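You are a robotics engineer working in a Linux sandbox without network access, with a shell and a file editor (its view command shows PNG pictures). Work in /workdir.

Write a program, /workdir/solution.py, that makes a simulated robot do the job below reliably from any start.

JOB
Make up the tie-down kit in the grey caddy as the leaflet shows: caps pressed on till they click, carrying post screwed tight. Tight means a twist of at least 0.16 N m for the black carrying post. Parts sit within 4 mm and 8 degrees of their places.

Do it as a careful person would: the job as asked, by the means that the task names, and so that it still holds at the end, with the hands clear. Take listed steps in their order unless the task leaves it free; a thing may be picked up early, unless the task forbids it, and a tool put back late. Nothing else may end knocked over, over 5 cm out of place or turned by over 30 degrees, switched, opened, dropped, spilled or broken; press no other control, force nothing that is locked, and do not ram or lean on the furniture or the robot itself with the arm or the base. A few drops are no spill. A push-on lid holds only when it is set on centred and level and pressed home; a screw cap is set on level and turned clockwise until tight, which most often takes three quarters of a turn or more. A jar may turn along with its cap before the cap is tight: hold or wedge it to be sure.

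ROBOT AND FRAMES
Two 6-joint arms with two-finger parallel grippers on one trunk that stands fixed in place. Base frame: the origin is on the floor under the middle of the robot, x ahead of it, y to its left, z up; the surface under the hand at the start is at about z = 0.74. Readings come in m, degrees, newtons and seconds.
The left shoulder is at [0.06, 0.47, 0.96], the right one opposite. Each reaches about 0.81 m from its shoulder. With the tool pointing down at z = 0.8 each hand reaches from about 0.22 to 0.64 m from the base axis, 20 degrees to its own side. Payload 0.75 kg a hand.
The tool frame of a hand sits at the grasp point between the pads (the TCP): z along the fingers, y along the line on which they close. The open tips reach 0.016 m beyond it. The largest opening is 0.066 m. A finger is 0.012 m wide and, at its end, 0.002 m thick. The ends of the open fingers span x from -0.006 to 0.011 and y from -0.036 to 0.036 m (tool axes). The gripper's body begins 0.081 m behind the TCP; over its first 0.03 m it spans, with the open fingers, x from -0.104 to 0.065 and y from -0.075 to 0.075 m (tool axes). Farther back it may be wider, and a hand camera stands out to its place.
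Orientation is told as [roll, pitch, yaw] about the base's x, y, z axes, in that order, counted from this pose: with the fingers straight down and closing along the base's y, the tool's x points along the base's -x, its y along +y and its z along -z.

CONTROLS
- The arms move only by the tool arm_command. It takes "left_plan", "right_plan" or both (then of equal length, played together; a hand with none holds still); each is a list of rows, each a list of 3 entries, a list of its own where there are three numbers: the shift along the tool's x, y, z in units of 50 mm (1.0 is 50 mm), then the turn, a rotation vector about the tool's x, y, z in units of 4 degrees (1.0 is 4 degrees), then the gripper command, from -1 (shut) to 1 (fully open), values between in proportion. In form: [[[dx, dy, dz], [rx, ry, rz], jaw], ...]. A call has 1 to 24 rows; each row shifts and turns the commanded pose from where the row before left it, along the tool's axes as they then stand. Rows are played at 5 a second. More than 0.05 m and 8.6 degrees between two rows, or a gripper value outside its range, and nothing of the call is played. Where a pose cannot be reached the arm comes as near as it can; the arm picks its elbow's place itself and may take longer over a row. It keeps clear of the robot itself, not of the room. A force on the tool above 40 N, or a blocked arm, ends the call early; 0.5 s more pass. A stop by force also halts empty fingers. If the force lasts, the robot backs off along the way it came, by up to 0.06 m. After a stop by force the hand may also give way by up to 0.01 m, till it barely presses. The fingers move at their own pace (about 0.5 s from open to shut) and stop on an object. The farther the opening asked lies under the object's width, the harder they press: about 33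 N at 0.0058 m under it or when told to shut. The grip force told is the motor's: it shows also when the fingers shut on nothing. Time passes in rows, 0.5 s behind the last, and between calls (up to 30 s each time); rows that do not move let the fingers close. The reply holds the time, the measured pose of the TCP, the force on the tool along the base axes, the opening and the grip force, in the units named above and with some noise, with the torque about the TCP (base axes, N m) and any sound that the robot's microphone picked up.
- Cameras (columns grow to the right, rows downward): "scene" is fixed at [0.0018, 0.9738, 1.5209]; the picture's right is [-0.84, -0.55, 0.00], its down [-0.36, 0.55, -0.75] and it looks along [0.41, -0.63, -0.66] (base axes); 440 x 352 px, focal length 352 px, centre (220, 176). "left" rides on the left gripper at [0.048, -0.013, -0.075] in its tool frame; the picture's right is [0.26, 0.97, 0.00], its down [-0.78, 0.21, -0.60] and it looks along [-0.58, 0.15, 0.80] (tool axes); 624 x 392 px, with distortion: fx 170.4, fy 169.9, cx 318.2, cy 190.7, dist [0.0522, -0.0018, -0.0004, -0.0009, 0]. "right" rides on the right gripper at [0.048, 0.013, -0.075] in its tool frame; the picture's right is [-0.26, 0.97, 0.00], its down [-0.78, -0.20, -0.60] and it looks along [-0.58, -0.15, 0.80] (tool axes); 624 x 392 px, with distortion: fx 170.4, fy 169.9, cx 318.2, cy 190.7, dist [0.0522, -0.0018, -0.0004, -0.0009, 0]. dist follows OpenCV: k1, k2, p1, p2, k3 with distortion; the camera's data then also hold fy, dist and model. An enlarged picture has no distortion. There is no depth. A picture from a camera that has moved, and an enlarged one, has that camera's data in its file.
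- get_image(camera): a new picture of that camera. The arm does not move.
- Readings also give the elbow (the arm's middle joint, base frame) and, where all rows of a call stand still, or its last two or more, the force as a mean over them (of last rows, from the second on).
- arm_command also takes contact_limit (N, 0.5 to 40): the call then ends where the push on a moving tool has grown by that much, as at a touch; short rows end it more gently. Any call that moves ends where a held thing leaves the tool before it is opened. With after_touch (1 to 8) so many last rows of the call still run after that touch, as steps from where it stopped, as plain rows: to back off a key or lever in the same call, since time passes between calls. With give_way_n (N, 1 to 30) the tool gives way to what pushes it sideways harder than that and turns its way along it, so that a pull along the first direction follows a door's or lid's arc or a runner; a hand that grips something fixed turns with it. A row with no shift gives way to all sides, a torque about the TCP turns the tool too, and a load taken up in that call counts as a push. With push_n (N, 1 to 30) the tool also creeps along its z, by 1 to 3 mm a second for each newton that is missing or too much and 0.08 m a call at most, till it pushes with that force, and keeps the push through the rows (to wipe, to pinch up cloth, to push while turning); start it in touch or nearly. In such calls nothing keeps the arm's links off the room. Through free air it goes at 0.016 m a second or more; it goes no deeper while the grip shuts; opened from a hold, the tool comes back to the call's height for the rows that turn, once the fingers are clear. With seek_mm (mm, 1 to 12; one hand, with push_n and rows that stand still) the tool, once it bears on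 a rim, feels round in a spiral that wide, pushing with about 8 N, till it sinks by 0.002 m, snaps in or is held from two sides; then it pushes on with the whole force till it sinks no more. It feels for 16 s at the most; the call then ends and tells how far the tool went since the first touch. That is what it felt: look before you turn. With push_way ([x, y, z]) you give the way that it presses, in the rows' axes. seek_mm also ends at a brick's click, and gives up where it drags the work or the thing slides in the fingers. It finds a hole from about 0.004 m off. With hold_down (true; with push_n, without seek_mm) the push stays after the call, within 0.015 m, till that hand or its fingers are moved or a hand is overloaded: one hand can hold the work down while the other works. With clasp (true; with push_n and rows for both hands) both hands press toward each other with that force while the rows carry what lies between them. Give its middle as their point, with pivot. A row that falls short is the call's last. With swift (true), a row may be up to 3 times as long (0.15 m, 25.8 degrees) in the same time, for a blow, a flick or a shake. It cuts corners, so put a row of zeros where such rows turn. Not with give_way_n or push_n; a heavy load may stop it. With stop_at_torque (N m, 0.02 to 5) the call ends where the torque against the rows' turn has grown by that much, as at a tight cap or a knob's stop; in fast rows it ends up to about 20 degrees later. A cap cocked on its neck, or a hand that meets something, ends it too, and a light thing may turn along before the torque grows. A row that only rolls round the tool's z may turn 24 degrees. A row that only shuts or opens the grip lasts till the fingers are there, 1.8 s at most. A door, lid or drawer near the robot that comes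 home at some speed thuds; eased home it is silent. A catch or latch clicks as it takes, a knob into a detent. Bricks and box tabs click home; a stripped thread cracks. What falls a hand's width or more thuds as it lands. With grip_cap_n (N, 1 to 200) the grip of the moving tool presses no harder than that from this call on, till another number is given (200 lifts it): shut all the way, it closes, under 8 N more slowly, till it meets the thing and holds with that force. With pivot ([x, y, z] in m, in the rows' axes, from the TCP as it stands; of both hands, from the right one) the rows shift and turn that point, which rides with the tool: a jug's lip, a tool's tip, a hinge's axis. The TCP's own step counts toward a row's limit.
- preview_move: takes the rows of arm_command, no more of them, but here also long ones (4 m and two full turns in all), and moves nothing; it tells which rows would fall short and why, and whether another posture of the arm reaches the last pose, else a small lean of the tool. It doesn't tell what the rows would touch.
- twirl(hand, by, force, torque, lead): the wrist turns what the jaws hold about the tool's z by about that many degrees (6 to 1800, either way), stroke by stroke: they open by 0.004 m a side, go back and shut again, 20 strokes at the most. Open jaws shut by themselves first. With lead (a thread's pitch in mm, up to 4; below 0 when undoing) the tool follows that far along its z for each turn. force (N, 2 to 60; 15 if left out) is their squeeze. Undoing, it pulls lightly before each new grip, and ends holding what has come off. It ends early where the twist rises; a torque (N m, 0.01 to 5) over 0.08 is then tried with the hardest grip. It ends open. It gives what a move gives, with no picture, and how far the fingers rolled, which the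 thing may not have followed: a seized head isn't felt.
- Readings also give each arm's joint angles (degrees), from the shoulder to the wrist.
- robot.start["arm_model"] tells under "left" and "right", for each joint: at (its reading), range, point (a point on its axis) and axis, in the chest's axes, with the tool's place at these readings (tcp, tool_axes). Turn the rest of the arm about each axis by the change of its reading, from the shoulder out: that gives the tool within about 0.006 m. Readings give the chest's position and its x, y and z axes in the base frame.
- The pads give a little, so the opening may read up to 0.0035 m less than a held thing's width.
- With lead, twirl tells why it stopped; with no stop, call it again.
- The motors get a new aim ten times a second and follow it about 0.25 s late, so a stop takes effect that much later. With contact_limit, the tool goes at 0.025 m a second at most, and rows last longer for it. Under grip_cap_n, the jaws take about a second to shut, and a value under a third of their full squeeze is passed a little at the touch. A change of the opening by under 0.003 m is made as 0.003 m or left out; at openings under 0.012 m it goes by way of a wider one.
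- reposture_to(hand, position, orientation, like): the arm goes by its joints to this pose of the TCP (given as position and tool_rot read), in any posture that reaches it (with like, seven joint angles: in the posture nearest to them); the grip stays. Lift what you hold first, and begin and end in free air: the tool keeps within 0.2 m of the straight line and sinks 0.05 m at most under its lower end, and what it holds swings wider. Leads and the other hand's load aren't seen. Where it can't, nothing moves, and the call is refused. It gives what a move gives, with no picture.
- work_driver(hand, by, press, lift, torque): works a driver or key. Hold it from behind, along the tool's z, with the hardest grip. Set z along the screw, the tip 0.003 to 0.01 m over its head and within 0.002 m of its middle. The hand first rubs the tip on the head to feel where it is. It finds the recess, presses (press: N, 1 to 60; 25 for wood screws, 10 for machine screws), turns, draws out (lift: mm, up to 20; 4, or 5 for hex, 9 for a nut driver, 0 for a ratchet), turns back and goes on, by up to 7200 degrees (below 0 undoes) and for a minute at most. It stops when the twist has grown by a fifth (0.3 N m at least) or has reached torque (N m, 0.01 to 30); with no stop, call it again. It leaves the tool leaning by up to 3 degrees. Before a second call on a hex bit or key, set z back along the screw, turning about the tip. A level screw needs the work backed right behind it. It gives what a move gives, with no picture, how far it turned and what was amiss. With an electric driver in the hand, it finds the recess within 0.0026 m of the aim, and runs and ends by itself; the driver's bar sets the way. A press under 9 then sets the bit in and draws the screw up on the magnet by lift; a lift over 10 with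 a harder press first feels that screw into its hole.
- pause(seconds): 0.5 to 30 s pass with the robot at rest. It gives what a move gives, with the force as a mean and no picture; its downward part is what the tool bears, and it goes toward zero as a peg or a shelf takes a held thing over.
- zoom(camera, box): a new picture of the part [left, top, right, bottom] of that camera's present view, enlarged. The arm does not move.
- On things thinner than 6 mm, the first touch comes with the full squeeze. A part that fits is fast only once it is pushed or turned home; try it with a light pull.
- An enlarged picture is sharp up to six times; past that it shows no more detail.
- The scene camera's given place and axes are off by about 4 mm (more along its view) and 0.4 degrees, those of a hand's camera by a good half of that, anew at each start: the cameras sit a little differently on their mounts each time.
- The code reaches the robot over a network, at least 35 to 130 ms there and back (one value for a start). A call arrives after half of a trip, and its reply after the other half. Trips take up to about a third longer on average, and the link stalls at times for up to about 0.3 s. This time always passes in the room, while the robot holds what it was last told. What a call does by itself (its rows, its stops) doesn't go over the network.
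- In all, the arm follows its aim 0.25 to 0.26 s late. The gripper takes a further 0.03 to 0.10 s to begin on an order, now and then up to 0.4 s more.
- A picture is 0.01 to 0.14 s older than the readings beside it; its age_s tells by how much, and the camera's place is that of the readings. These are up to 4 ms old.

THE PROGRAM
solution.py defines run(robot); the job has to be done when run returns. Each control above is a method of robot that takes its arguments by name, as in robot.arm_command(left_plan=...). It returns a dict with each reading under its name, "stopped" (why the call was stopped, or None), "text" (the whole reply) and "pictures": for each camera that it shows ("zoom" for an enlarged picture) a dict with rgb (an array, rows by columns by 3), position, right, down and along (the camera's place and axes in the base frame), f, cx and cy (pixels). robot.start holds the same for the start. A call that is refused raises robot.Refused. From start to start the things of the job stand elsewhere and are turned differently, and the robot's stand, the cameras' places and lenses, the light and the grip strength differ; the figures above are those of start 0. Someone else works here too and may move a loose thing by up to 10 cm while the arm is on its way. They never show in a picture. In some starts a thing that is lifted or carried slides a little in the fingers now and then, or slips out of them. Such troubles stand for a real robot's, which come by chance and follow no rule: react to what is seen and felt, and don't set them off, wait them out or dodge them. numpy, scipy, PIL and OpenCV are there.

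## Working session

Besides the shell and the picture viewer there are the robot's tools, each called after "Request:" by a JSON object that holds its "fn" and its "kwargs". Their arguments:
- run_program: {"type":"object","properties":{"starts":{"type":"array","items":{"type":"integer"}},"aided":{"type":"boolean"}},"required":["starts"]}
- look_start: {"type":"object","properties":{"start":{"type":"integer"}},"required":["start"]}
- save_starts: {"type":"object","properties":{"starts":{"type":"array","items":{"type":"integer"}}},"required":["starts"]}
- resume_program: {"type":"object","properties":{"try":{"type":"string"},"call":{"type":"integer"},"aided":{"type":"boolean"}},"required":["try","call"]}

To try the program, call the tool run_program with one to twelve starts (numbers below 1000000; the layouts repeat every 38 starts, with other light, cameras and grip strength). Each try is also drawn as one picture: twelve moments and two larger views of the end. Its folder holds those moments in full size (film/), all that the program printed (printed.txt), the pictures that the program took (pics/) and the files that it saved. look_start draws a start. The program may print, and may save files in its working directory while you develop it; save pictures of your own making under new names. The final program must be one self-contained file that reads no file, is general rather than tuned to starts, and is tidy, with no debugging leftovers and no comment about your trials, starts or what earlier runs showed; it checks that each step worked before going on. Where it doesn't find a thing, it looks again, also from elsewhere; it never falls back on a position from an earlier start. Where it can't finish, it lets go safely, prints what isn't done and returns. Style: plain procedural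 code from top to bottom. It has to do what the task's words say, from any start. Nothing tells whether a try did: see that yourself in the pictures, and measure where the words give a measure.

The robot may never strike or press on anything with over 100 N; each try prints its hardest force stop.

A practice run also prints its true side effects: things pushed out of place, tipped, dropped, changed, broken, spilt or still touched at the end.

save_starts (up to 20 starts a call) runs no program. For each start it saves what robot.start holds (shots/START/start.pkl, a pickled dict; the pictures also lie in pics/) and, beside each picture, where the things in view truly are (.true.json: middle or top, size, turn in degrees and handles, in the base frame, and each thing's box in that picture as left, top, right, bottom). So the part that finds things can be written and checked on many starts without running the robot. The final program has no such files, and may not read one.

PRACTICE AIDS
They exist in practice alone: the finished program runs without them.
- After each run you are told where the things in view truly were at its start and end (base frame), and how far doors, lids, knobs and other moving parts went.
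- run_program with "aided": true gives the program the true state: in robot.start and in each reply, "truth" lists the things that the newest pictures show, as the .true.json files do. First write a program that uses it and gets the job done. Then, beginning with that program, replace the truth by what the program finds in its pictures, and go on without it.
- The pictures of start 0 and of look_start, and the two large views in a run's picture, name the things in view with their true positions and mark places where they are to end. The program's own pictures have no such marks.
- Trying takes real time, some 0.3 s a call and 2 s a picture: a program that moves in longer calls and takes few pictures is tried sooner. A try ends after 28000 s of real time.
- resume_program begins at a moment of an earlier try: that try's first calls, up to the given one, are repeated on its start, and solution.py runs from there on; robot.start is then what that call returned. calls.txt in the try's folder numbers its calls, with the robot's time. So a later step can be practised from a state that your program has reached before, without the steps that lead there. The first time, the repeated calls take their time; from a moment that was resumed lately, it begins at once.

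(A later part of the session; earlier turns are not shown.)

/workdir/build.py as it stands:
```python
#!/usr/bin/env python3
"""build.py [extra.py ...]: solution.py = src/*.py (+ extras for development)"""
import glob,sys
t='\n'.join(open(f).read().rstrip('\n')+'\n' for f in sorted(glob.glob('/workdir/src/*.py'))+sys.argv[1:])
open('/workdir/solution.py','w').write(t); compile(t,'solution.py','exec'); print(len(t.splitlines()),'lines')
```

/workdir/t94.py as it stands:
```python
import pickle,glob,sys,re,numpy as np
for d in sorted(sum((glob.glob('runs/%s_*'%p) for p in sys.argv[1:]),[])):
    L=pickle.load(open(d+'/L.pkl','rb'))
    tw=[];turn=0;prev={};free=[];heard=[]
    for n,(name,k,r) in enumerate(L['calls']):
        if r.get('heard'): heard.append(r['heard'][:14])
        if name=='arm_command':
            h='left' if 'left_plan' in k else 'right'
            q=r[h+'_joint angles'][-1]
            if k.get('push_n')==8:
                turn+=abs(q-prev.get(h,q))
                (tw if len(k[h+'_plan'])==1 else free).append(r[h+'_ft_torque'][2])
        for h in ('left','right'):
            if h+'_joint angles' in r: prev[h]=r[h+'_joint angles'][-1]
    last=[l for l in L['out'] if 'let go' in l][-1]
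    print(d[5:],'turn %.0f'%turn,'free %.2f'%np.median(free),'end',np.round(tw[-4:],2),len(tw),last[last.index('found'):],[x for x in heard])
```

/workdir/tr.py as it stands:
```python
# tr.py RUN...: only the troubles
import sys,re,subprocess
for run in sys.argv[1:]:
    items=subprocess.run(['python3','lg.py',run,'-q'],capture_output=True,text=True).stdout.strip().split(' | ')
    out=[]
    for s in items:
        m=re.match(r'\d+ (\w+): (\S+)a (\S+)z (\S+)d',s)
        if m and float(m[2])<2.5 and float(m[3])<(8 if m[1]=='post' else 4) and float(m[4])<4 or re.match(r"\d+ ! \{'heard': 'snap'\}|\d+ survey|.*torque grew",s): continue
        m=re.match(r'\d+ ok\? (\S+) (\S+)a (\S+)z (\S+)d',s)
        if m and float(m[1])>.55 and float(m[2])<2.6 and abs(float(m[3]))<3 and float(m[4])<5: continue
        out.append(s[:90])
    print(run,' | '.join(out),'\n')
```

```bash
cd /workdir; (ulimit -v 3000000; timeout 250 python3 vf.py 044; timeout 250 python3 t94.py 044) 2>&1 | tail -18; python3 tr.py $(ls runs | grep ^044) 2>&1 | cut -c1-700
```

```text
044_start273 15 worst 1.7 mm 2 deg | 044_start274 15 worst 1.5 mm 0 deg | 044_start275 15 worst 1.7 mm 1 deg | 044_start276 15 worst 1.7 mm 1 deg | 044_start277 15 worst 1.6 mm 2 deg | 044_start278 15 worst 1.3 mm 1 deg | 044_start279 15 worst 2.2 mm 1 deg | 044_start280 15 worst 1.9 mm 1 deg | 044_start281 15 worst 1.5 mm 1 deg | 044_start282 15 worst 1.6 mm 1 deg | 
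guard 40 median [ 0.6  0.3 -0.5  0. ] mean [ 0.5  0.4 -0.5  0. ] 5% [-0.5 -0.8 -0.5 -0.7] 95% [ 1.3  1.2 -0.5  0.7]
blue 20 median [-0.1 -0.2 -0.4  0. ] mean [-0.2 -0.2 -0.4  0. ] 5% [-1.  -1.  -0.4  0. ] 95% [ 0.9  0.7 -0.4  0. ]
hook 40 median [-0.3 -0.3  0.  -0.1] mean [-0.3 -0.3  0.  -0. ] 5% [-1.2 -1.2  0.  -0.9] 95% [0.6 1.  0.  0.7]
buckle 30 median [-0.1 -0.3  0.   0.1] mean [-0.1 -0.3  0.   0.1] 5% [-1.5 -1.4  0.  -0.6] 95% [1.1 0.9 0.  0.8]
yellow 20 median [-0.1  0.  -0.4  0. ] mean [-0.2 -0.2 -0.4  0. ] 5% [-1.  -1.3 -0.4  0. ] 95% [ 0.2  0.8 -0.4  0. ]
044_start273 turn 1456 free 0.08 end [0.28 0.34 0.32 0.49] 9 found 0.84 0.5 mm aside, 0.2 mm above, 0.2 degrees ['snap', 'snap']
044_start274 turn 1451 free 0.06 end [0.3  0.28 0.31 0.59] 12 found 0.89 0.6 mm aside, 1.1 mm above, 0.2 degrees ['snap', 'snap']
044_start275 turn 1440 free 0.06 end [0.29 0.29 0.31 0.57] 13 found 0.89 0.8 mm aside, 0.8 mm above, 0.0 degrees ['snap', 'snap']
044_start276 turn 1441 free 0.05 end [0.28 0.32 0.33 0.49] 12 found 0.86 0.7 mm aside, 1.3 mm above, 0.1 degrees ['snap', 'snap']
044_start277 turn 1437 free 0.06 end [0.28 0.34 0.38 0.56] 14 found 0.73 0.8 mm aside, 0.6 mm above, 0.2 degrees ['snap', 'snap']
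044_start278 turn 1435 free 0.05 end [0.32 0.32 0.34 0.56] 13 found 0.78 0.7 mm aside, 0.9 mm above, 0.2 degrees ['snap', 'snap']
044_start279 turn 1440 free 0.04 end [0.27 0.27 0.36 0.47] 12 found 0.85 0.8 mm aside, 1.5 mm above, 0.2 degrees ['snap', 'snap']
044_start280 turn 1436 free 0.04 end [0.3  0.31 0.34 0.62] 13 found 0.86 0.3 mm aside, 1.2 mm above, 0.4 degrees ['snap', 'snap']
044_start281 turn 1441 free 0.04 end [0.3  0.23 0.35 0.56] 14 found 0.92 0.7 mm aside, 1.5 mm above, 0.4 degrees ['snap', 'snap']
044_start282 turn 1467 free 0.05 end [0.36 0.28 0.27 0.57] 31 found 0.81 0.9 mm aside, 0.3 mm above, 0.1 degrees ['snap', 'snap']
044_start273 134 buckle isn't where it was | 199 ok? 0.94 3.0a -0.6z 0.9d | 315 hook: 2.5a 0.3z 0.5d | 599 ok? 0.79 0.7a 3.1z 0.6d | 713 guard: 4.3a 18z 1.4d | 860 The kit is made up. 

044_start274 173 ok? 0.89 3.1a -1.0z 1.0d | 721 caddy isn't where it was | 766 ok? 0.99 0.6a -3.5z 1.2d | 800 ! {'stopped in row 17 (left hand)': 'the held thing left the tool | 801 left arm was stopped in row 17 (left hand): the held thing left the tool | 816 stray? post 0.68 [371 432 758] lean 90 out [] | 924 The kit is made up. 

044_start275 269 buckle isn't where it was | 284 stray? buckle 0.83 [272 68 747 ] lean 1 out [([271 07 747], -107, 0)] | 312 buckle isn't where it was | 414 stray? buckle 0.57 [365 94 767] lean 75 in [([389 085 755], -90, 0)] | 414 stray? buckle 0.48 [194 512 771] lean 90 out [] | 804 ok? 0.88 0.5a 3.0z 0.7d | 932 guard: 3.1a 0.6z 0.3d | 1050 The kit is made up. 

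044_start276 201 buckle: 3.4a 0.2z 0.7d | 249 buckle: 4.8a 12z 1.2d | 259 buckle: 5.0a -1.0z 8.3d | 350 buckle: 5.3a 0.4z 5.6d | 670 ok? 0.86 0.3a 3.2z 0.3d | 709 ok? 0.91 0.4a 3.6z 0.1d | 758 ok? 0.97 0.3a -3.9z 0.5d | 828 ok? 0.87 0.9a -3.0z 0.7d | 941 The kit is made up. 

044_start277 162 buckle isn't where it was | 618 ok? 0.99 0.6a -3.0z 0.5d | 698 ! {'stopped in row 11 (left hand)': 'the held thing left the tool | 699 left arm was stopped in row 11 (left hand): the held thing left the tool | 714 stray? post 0.77 [365 -28 758] lean 90 out [] | 849 The kit is made up. 

044_start278 211 buckle: 6.9a 11z 2.2d | 221 buckle: 5.2a 0.2z 7.2d | 622 ok? 0.88 0.2a 3.8z 0.3d | 688 ok? 0.96 0.6a -5.6z 0.9d | 850 The kit is made up. 

044_start279 325 hook: 0.4a 10z 13d | 348 hook: 2.3a 6.7z 1.7d | 363 caddy isn't where it was | 617 ok? 0.84 0.2a 3.1z 0.5d | 700 ok? 0.98 0.9a -3.4z 0.5d | 875 The kit is made up. 

044_start280 540 ok? 0.83 0.6a 3.9z 0.3d | 578 cap: 0.6a 8.3z 0.6d | 582 ok? 0.79 0.5a 3.9z 0.9d | 644 guard: 2.5a 4.6z 0.3d | 672 guard: 8.1a 23z 2.7d | 685 guard: 5.1a 18z 1.3d | 839 The kit is made up. 

044_start281 178 buckle: 4.5a 0.4z 0.2d | 208 buckle: 5.5a 13z 1.8d | 282 ! {'stopped in row 6 (left hand)': 'the held thing left the tool | 283 left arm was stopped in row 6 (left hand): the held thing left the tool | 298 stray? hook 0.80 [516 122 743] lean 1 out [([515 121 744], -116, 0)] | 382 ! {'stopped in row 6 (left hand)': 'the held thing left the tool | 383 left arm was stopped in row 6 (left hand): the held thing left the tool | 398 stray? hook 0.70 [315 -60 743] lean 1 out [([313, -0.064 744], -55, 0)] | 589 ok? 0.82 0.1a 3.4z 0.3d | 626 ok? 0.91 0.2a 3.5z 0.3d | 662 guard: 0.6a 4.6z 0.8d | 735 guard: 4.0a 10z 13d | 865 The kit is made up. 

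044_start282 247 buckle: 2.6a 2.7z 0.4d | 414 hook: 1.9a 6.1z 7.8d | 417 hook can't be brought to its seat as it is held | 463 hook: 1.4a 6.0z 6.7d | 502 blue: 2.9a 52z 0.7d | 614 ok? 0.80 0.7a 3.1z 0.3d | 650 cap: 3.7a 11z 0.9d | 756 guard: 1.8a 13z 1.6d | 924 The kit is made up. 
```

```bash
cd /workdir; python3 build.py; wc -l src/*; cat src/10_geom* src/20_models*
```

```text
2245 lines
    89 src/10_geom.py
   139 src/20_models.py
   177 src/30_vision.py
   206 src/40_arm.py
   616 src/50_see.py
   295 src/60_plan.py
   187 src/70_do.py
   166 src/75_take.py
   225 src/80_put.py
   139 src/90_run.py
  2239 total
"""Make up the tie-down kit in the grey caddy, in the order of the leaflet.

Lengths are metres and angles radians; a pose is a 4 x 4 matrix. The hand
cameras are matched against edge models of the caddy and of the parts. That
corrects the arms' readings, and it shows where a held part is over its seat.
"""
from contextlib import suppress
from functools import cache

import cv2
import numpy as np
from scipy.spatial.transform import Rotation

MM = 0.001
DEG = np.pi / 180
TABLE = 0.74
OPEN = 0.066
HANDS = ("left", "right")
SIDE = {"left": 1, "right": -1}
inv = np.linalg.inv
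norm = np.linalg.norm


# ---------------------------------------------------------------- poses

def shift(x, y, z):
    T = np.eye(4)
    T[:3, 3] = x, y, z
    return T


def spin(axis, angle):
    """A turn about the x (0), y (1) or z (2) axis; an array of angles gives an array of poses."""
    T = np.tile(np.eye(4), np.shape(angle) + (1, 1))
    i, j = (axis + 1) % 3, (axis + 2) % 3
    T[..., i, i] = T[..., j, j] = np.cos(angle)
    T[..., j, i] = np.sin(angle)
    T[..., i, j] = -np.sin(angle)
    return T


def flat(x, y, z, yaw):
    return shift(x, y, z) @ spin(2, yaw)


def raised(T, height):
    return shift(0, 0, height) @ T


def nudge(d):
    """The pose of a shift and a rotation vector."""
    T = shift(*d[:3])
    T[:3, :3] = cv2.Rodrigues(np.array(d[3:], float))[0]
    return T


def offset(A, B):
    """The shift and the rotation vector that lead from pose A to pose B, in A's axes."""
    D = inv(A) @ B
    return np.r_[D[:3, 3], Rotation.from_matrix(D[:3, :3]).as_rotvec()]


def adjoint(T):
    """Carries a small motion given in the frame T over into the frame that T is given in."""
    A = np.zeros((6, 6))
    A[:3, :3] = A[3:, 3:] = T[:3, :3]
    A[:3, 3:] = np.cross(T[:3, 3], T[:3, :3].T).T
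    return A


def apply(T, points):
    return points @ T[:3, :3].T + T[:3, 3]


def placed(poses, points):
    return points @ np.swapaxes(poses[..., :3, :3], -1, -2) + poses[..., None, :3, 3]


def apart(A, B):
    return norm(A[:2, 3] - B[:2, 3])


def spread(mm, degrees):
    """Six standard deviations, of a shift and of a turn."""
    return np.r_[np.ones(3) * mm * MM, np.ones(3) * degrees * DEG]


DOWN = spin(1, np.pi)

# ---------------------------------------------------------------- shapes (drawn in mm)

def ring(x, y, z, r, n=32, phase=0.0):
    a = np.arange(n) * 2 * np.pi / n + phase
    return np.stack([x + r * np.cos(a), y + r * np.sin(a), np.full(n, z)], 1) * MM


def rect(x, y, z, half_x, half_y):
    return np.array([[x + i * half_x, y + j * half_y, z] for i, j in ((-1, -1), (1, -1), (1, 1), (-1, 1))]) * MM


def prism(top, foot=0.0):
    return np.vstack([top, top * [1, 1, 0] + [0, 0, foot * MM]])


def lathe(profile, n=40, phase=0.0):
    return np.vstack([ring(0, 0, z, r, n, phase) for z, r in profile])


def marks(step, on_top=(), round_side=(), strokes=()):
    """Points on edges, their directions and the way they face; the pattern's own tone lies to their left.

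    Loops are closed and face up or outward; a stroke is given by its two ends and the way it faces.
    """
    strokes = [np.array(stroke) * MM for stroke in strokes]
    for n, loop in enumerate([*on_top, *round_side]):
        strokes += [(a, b, [0, 0, 1] if n < len(on_top) else (a + b) * [1, 1, 0])
                    for a, b in zip(loop, np.roll(loop, -1, 0))]
    found = []
    for a, b, facing in strokes:
        count = max(1, round(norm(b - a) / (step * MM)))
        found += [(a + (b - a) * (i + 0.5) / count, (b - a) / norm(b - a), facing / norm(facing)) for i in range(count)]
    return np.array(found).reshape(-1, 3, 3).transpose(1, 0, 2)


def hook_solids():
    """A wire that runs round the small eye, along the bar and round the big loop."""
    eye = np.linspace(343 * DEG, np.pi / 2 - BAR_ANGLE, 14)
    loop = np.linspace(-np.pi / 2 - BAR_ANGLE, 117 * DEG, 16)
    around = np.arange(12) * np.pi / 6
    cuts = []
    for x, r, angles, sign in ((-34, 10, eye, 1), (25.5, 18, loop, -1)):
        for a in angles:
            reach = r + sign * 3.9 * np.cos(around)
            cuts.append(np.stack([x + reach * np.cos(a), reach * np.sin(a), 4 + 3.9 * np.sin(around)], 1) * MM)
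    return [np.vstack(pair) for pair in zip(cuts, cuts[1:])]


def guard_strokes(held):
    """A held guard shows all its edges. Else a side looks dark only from well in front, and then its foot is the outline."""
    foot, up = np.array([(21, 21, 0), (-21, 21, 0), (-21, 17, 0), (17, 17, 0), (17, -21, 0), (21, -21, 0)]), [0, 0, 44.6]
    strokes = []
    for a, b in zip(foot, np.roll(foot, -1, 0)):
        outward = np.cross(b - a, [0, 0, 1]) / norm(b - a)
        top, side = ([0, 0, 1], outward + [0, 0, 0.12]) if held else ([0, 0, 0.45] - outward, outward - [0, 0, 0.06])
        strokes += [(a + up, b + up, top), (a, b, side)]
        if held and norm(b - a) > 10:
            strokes.append((a + up, a, side) if a.min() < 0 else (b, b + up, side))
    return strokes


def finger_solids(gap):
    """Both fingers in the tool frame: first the two tips, then their roots."""
    cuts = [(15.5, -1, 9, 0, 1.2), (-27, -15.8, 17.8, 4, 19.4), (-42, -22, 27, 5, 27), (-68, -17, 24, 5, 27)]
    return [np.array([(x, side * (gap / MM / 2 + y), z) for z, x0, x1, y0, y1 in piece
                      for x in (x0, x1) for y in (y0, y1)]) * MM
            for piece in (cuts[:2], cuts[1:]) for side in (-1, 1)]


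BAR_ANGLE = np.arcsin(28 / 59.5)
FLOOR = 8
CORNERS = ((1, 1), (-1, 1), (-1, -1), (1, -1))
RIBS = (-78, -26, 26, 78)
POST_LENGTH = 102
RIM = 25.4
RIBS_AND_PEGS = ([rect(x, -47, 22, 10.6, 1.2) for x in RIBS]
                 + [ring(x - 33.9, 62, 28, 4.6, 12) for x in (-54, 54)]
                 + [ring(x + 25.5, 62, 27.4, 12.4, 24) for x in (-54, 54)])
CADDY_TOPS = (RIBS_AND_PEGS + [rect(136 * i, 76 * j, 22.5, 12.6, 12.6) for i, j in CORNERS]
              + [ring(x, 0, 69.2, 3.7, 12) for x in (-95, 95)] + [ring(0, 0, 12, 17.8), ring(0, 0, 24.4, 3, 8)])
SPINDLES = [ring(x, 0, 59, 5.7, 12) for x in (-95, 95)]
CADDY_WALLS = [rect(158 * i, 0, RIM, 2, 100) for i in (-1, 1)] + [rect(0, 98 * j, RIM, 160, 2) for j in (-1, 1)]
GUARD_TOPS = rect(0, 18.7, 45, 20.5, 1.8), rect(18.7, 0, 45, 1.8, 20.5)
COIL = [lathe([(0, 26.6), (0.5, 27), (24.3, 27), (24.8, 26.6)])]
SOLIDS = {
    "caddy": [prism(top) for top in CADDY_TOPS + SPINDLES + CADDY_WALLS + [rect(0, 0, FLOOR, 160, 100)]],
    "fittings": [prism(top, FLOOR) for top in CADDY_TOPS + SPINDLES],
    "buckle": [prism(rect(0, 0, 14, 17, 23))],
    "buckle top": [prism(rect(-15.1, 0, 13.9, 1.8, 22.8), 13), prism(rect(15.1, 0, 13.9, 1.8, 22.8), 13),
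                   prism(rect(0, 20.4, 6.5, 13.5, 2.1), 6), prism(rect(0, -4.9, 12.5, 13.5, 15.5), 7),
                   prism(rect(0, -19, 3, 13.5, 2.5), 2.5)],
    "lever": [prism(rect(0, -4.9, 12.5, 12.3, 15.5), 5)],
    "hook": hook_solids(),
    "blue": COIL,
    "yellow": COIL,
    "cap": [lathe([(0, 15), (14.5, 15)])],
    "guard": [np.vstack([prism(rect(0, 19, 44.3, 21, 2)), GUARD_TOPS[0]]),
              np.vstack([prism(rect(19, 0, 44.3, 2, 21)), GUARD_TOPS[1]])],
    "guard top": [prism(top, 44.6) for top in GUARD_TOPS],
    "post": [lathe([(0, 17.6), (5.2, 17.6)]), lathe([(5, 8.2), (75, 8)], 20), lathe([(75, 8), (81.5, 12.3)], 20),
             lathe([(81, 15), (83, 19.8), (98, 19.8), (POST_LENGTH, 15.8)], 8, np.pi / 8)],
}

POINTS = {kind: np.vstack(solids) for kind, solids in SOLIDS.items()}
MIDDLES = {kind: (points.min(0) + points.max(0)) / 2 for kind, points in POINTS.items()}

# What is matched against pictures: the outline of some solids, and marked edges.
PATTERNS = {kind: (solids, marks(1)) for kind, solids in SOLIDS.items()}
PATTERNS["caddy"] = [], marks(3.5, CADDY_TOPS + [rect(0, 0, RIM, 160.2, 100.2), rect(0, 0, RIM, 155.9, 95.9)[::-1]])
PATTERNS["buckle"] = [], marks(1.5, [rect(x, 0, 13.7, 1.7, 22.8) for x in (-15.1, 15.1)] + [rect(0, 20.4, 6.5, 12, 2.1)])
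PATTERNS["lever"] = [], marks(0.7, strokes=[
    ((13, -19, 13.7), (13, 1, 13.7), (0, 0, 1)), ((-13, 1, 13.7), (-13, -19, 13.7), (0, 0, 1)),
    ((10, 10.4, 12.5), (-10, 10.4, 12.5), (0, -1, 0.4)), ((-10, -20.3, 5.5), (10, -20.3, 5.5), (0, -1, 0.3)),
    ((-10, -20, 12.5), (10, -20, 12.5), (0, 1, 0.2)), ((10, 10.4, 5.5), (-10, 10.4, 5.5), (0, 1, 0.1))])
PATTERNS["guard"] = [], marks(0.6, strokes=guard_strokes(held=False))
PATTERNS["held guard"] = [], marks(0.6, strokes=guard_strokes(held=True))
PATTERNS["finger"] = finger_solids(OPEN)[:2], marks(1)
PATTERNS["blue"] = PATTERNS["yellow"] = COIL, marks(
    1.2, [ring(0, 0, 25, 9.1, 64)[::-1]], [ring(0, 0, 17.2, 27.2, 64)[::-1], ring(0, 0, 9.8, 27.2, 64)])
CADDY_POINTS = PATTERNS["caddy"][1][0]

# How each kind may lie on the table (the first is the way it goes in), and the turns that leave it the same.
LYING_POST = shift(-POST_LENGTH / 2 * MM, 0, 18 * MM) @ spin(1, np.pi / 2)
RESTS = {kind: [np.eye(4)] for kind in SOLIDS}
RESTS["post"].append(LYING_POST)
ROUND = ("blue", "yellow", "cap")
PLAIN = ("buckle", "guard", "post")
FLIPS = {kind: shift(0, 0, 2 * MIDDLES[kind][2]) @ spin(1, np.pi) for kind in ("buckle", "hook", "cap")}
TIPPING = {"buckle": 55, "hook": 65, "blue": 48, "yellow": 48, "cap": 45, "guard": 14, "post": 12}

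# The leaflet's steps: each part and its place in the caddy's frame.
SEATS = ([("buckle", flat(x * MM, -62 * MM, FLOOR * MM, 0)) for x in RIBS]
         + [("hook", flat(x * MM, 62 * MM, (FLOOR + z) * MM, 0)) for z in (0, 8) for x in (-54, 54)]
         + [(kind, flat(x * MM, 0, (FLOOR + z) * MM, 0))
            for kind, z in (("blue", 0), ("yellow", 25), ("cap", 50)) for x in (-95, 95)]
         + [("guard", flat(133.6 * i * MM, 73.6 * j * MM, FLOOR * MM, n * np.pi / 2))
            for n, (i, j) in enumerate(CORNERS)]
         + [("post", flat(0, 0, 14.5 * MM, 0))])
```

```bash
cd /workdir; cat src/30_vision*; grep -n -i -E "truth|open\(|pickle|imwrite|debug|todo|start [0-9]|trial|earlier run|sleep|print\(" solution.py
```

```text
# ---------------------------------------------------------------- fitting a shape to a picture

def pixels(pic, X):
    """Where points given in the camera's frame show in the picture."""
    return X[..., :2] / np.maximum(X[..., 2:], 0.002) * pic["f"] + [pic["cx"] - 0.5, pic["cy"] - 0.5]


def sample(image, u):
    """The image's values at an array of places."""
    places = u.reshape(-1, u.shape[-2], 2).astype(np.float32)
    values = cv2.remap(image, places[..., 0], places[..., 1], cv2.INTER_LINEAR, borderMode=cv2.BORDER_REPLICATE)
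    return values.reshape(u.shape[:-1] + image.shape[2:])


def tone(pic, kind, rgb):
    """A number for each colour of a picture that is higher on a thing of this kind than around it, by about 1."""
    r, g, b = np.moveaxis(np.log(rgb + 12), -1, 0)
    if kind in ("caddy", "buckle"):
        return (r + g + b) * 2.0
    if kind in ("hook", "cap"):
        return (r - g) * 2.5
    if kind == "lever":
        return -np.minimum(g, np.log(0.9 * arms[pic["hand"]]["mat"][1] + 12)) * 2.0
    if kind in ("guard top", "buckle top"):
        return (r - g) * 4.0
    if kind == "guard":
        return (r - g) * 12.0 - g * 3.0
    if kind == "held guard":
        return -g * 4.0
    if kind == "blue":
        return (b - r) * 3.0
    if kind == "yellow":
        return (r - b) * 2.0
    return (r - g) * 6.0 - g * 2.5


def as_edge(kind, drop):
    """How much a drop of the tone speaks for an edge. A held guard's glossy faces may be lighter or darker."""
    return np.abs(drop) if kind == "held guard" else drop


def blank(pic):
    return np.zeros(pic["rgb"].shape[:2], np.uint8)


def paint(pic, mask, solids, T):
    """Adds the shadow that solids at the pose T (camera frame) throw in the picture to a mask."""
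    for solid in solids:
        X = apply(T, solid)
        if X[:, 2].max() > 0.01:
            hull = cv2.convexHull(np.clip(pixels(pic, X), -8000, 8000).astype(np.float32))
            cv2.fillConvexPoly(mask, np.round(hull * 8).astype(np.int32), 1, shift=3)
    return mask


def grown(mask, by):
    return cv2.dilate(mask, cv2.getStructuringElement(cv2.MORPH_ELLIPSE, (2 * by + 1, 2 * by + 1)))


def outline(pic, solids, T, step):
    """Points on the outline of the solids as the camera sees them, and their outward normals."""
    points, normals, hulls = [], [], []
    for solid in solids:
        X = apply(T, solid)
        u = pixels(pic, X)
        a = cv2.convexHull(u.astype(np.float32), returnPoints=False)[:, 0]
        b = np.roll(a, -1)
        length = norm(u[b] - u[a], axis=1) + 1e-9
        n = (u[b] - u[a])[:, ::-1] * [1, -1] / length[:, None]
        hulls.append((n, (n * u[a]).sum(1)))
        way = np.r_[0, np.cumsum(length)]
        at = np.arange(step / 2, min(way[-1], 4000), step)
        e = np.searchsorted(way, at) - 1
        t = (at - way[e]) / length[e]
        t = t * X[a[e], 2] / (t * X[a[e], 2] + (1 - t) * X[b[e], 2])
        points.append(solid[a[e]] + (solid[b[e]] - solid[a[e]]) * t[:, None])
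        normals.append(n[e])
    points, normals = np.vstack(points), np.vstack(normals)
    beside = pixels(pic, apply(T, points)) + 1.5 * normals
    free = np.all([(beside @ n.T - c).max(1) > 0 for n, c in hulls], 0)
    return points[free], normals[free]


def edges(pic, pattern, T, cover):
    """The edge points of a pattern that are in plain view: model points, pixels and normals."""
    solids, marked = pattern
    sight = inv(T)[:3, 3] - marked[0]
    points, ways, _ = marked[:, (sight * marked[2]).sum(1) > 0.2 * norm(sight, axis=1)]
    n = (pixels(pic, apply(T, points + ways * 1e-4)) - pixels(pic, apply(T, points)))[:, ::-1] * [-1, 1]
    n /= norm(n, axis=1)[:, None] + 1e-12
    if solids:
        points, n = map(np.vstack, zip((points, n), outline(pic, solids, T, 3.0)))
    u = pixels(pic, apply(T, points))
    rows, columns = cover.shape
    ok = (u > 3).all(1) & (u < [columns - 4, rows - 4]).all(1) & (apply(T, points)[:, 2] > 0.02)
    ok[ok] = cover[tuple(np.round(u[ok, ::-1]).astype(int).T)] == 0
    return points[ok], u[ok], n[ok]


def edge_peaks(pic, kind, u, n, reach):
    """Along each normal, the offsets that were tried and how much each looks like this kind's edge."""
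    s = np.arange(-reach - 2, reach + 2.01, 0.5)
    colour = sample(pic["smooth"], u[:, None] + n[:, None] * s[:, None])
    slope = norm(colour[:, 2:] - colour[:, :-2], axis=2)
    before, here, after = slope[:, 2:-4], slope[:, 3:-3], slope[:, 4:-2]
    level = tone(pic, kind, colour)
    contrast = np.clip(as_edge(kind, level[:, 1:-7] - level[:, 7:-1]), 0, 1)
    peak = (here >= before) & (here > after) & (contrast > 0.2)
    between = 0.25 * (after - before) / np.maximum(2 * here - before - after, 1e-6)
    return s[4:-4] + np.clip(between, -0.25, 0.25), contrast * peak * np.minimum(here / 12, 1)


def fit(pic, kind, T, cover, sigma, reaches=(6, 4, 2.5, 2), frame=np.eye(4), pattern=None):
    """Refines a pose (camera frame) on the picture's edges.

    sigma says how far the pose may stray, along and about the axes of frame (model frame).
    Returns the pose, the share of the visible edge that was found, and the information matrix.
    """
    start, bias = T, 0.0
    prior = np.zeros((7, 7))
    prior[:6, :6] = adjoint(inv(frame)) / sigma[:, None]
    prior[6, 6] = 1 / 0.3
    for reach in reaches:
        points, u, n = edges(pic, pattern or PATTERNS[kind], T, cover)
        if len(points) < 15:
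            return T, 0.0, np.zeros((6, 6))
        s, strength = edge_peaks(pic, kind, u, n, reach)
        pull = 0.3 * min(1, np.sqrt(150 / len(points))) * 2 / max(reach, 2) / 0.3
        for width in reach * np.array([0.7, 0.5, 0.35, 0.3]):
            X = apply(T, points)
            miss = s - ((pixels(pic, X) - u) * n).sum(1)[:, None] - bias
            share = strength * np.exp(-0.5 * (miss / width) ** 2)
            weight = share.sum(1) / (share.sum(1) + 0.25) * strength.max(1)
            error = (share * miss).sum(1) / (share.sum(1) + 1e-9)
            g = np.c_[n, -(n * X[:, :2]).sum(1) / X[:, 2]] * (pic["f"] / X[:, 2:]) @ T[:3, :3]
            J = np.c_[g, np.cross(points, g), np.ones(len(g))]
            info = J.T @ (J * (weight * pull ** 2)[:, None])
            strayed = np.r_[offset(start, T), bias]
            d = np.linalg.solve(info + prior.T @ prior, J.T @ (error * weight) * pull ** 2 - prior.T @ prior @ strayed)
            T, bias = T @ nudge(d[:6]), bias + d[6]
    found = np.minimum(1, 2 * (strength * (np.abs(miss) < 1)).max(1)).mean()
    return T, found, info[:6, :6]


def best_fit(fits):
    return max(fits, key=lambda result: result[1])


def grid(step, *spans):
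    """Shifts on a grid; each span is a direction with the least and the most way along it."""
    ways = np.meshgrid(*[np.arange(least, most + step / 2, step) for _, least, most in spans])
    return sum(way.reshape(-1, 1) * span[0] for way, span in zip(ways, spans))


def scan(pic, kind, poses, shifts, cover, blur):
    """Gives each pose the shift (camera frame) that lays its edges best on the picture's; returns them, the best first."""
    level = cv2.GaussianBlur(tone(pic, kind, pic["smooth"]), (0, 0), blur) * blur
    slopes = np.dstack(np.gradient(level)[::-1]) * (cover == 0)[..., None]
    slopes = cv2.copyMakeBorder(slopes.astype(np.float32), 1, 1, 1, 1, cv2.BORDER_CONSTANT)
    results = []
    for T in poses:
        points, _, n = edges(pic, PATTERNS[kind], T, blank(pic))
        some = slice(None, None, len(n) // 200 + 1)
        scores = np.zeros(1)
        if len(n):
            u = pixels(pic, apply(T, points[some]) + shifts[:, None])
            drops = -(sample(slopes, u + 1) * n[some]).sum(2)
            scores = np.clip(as_edge(kind, drops), -0.15, 0.22).sum(1) / (len(n[some]) + 10)
        results.append((scores.max(), shift(*shifts[scores.argmax()]) @ T))
    return [T for _, T in sorted(results, key=lambda result: -result[0])]


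def rays(pic, u):
    """The lines of sight through pixels, in the camera's frame."""
    xy = (u + 0.5 - [pic["cx"], pic["cy"]]) / pic["f"]
    return np.concatenate([xy, np.ones(xy.shape[:-1] + (1,))], -1)

2218:            print(trouble)
2245:    print("Not done: " + ", ".join(left) if left else "The kit is made up.")
```

```bash
cd /workdir; python3 build.py; python3 lint.py; md5sum solution.py; cp solution.py final_v1.py
```

```text
2245 lines
unused top ['run']
no doc []
714e8900385758647bd80344b1cac916  solution.py
```

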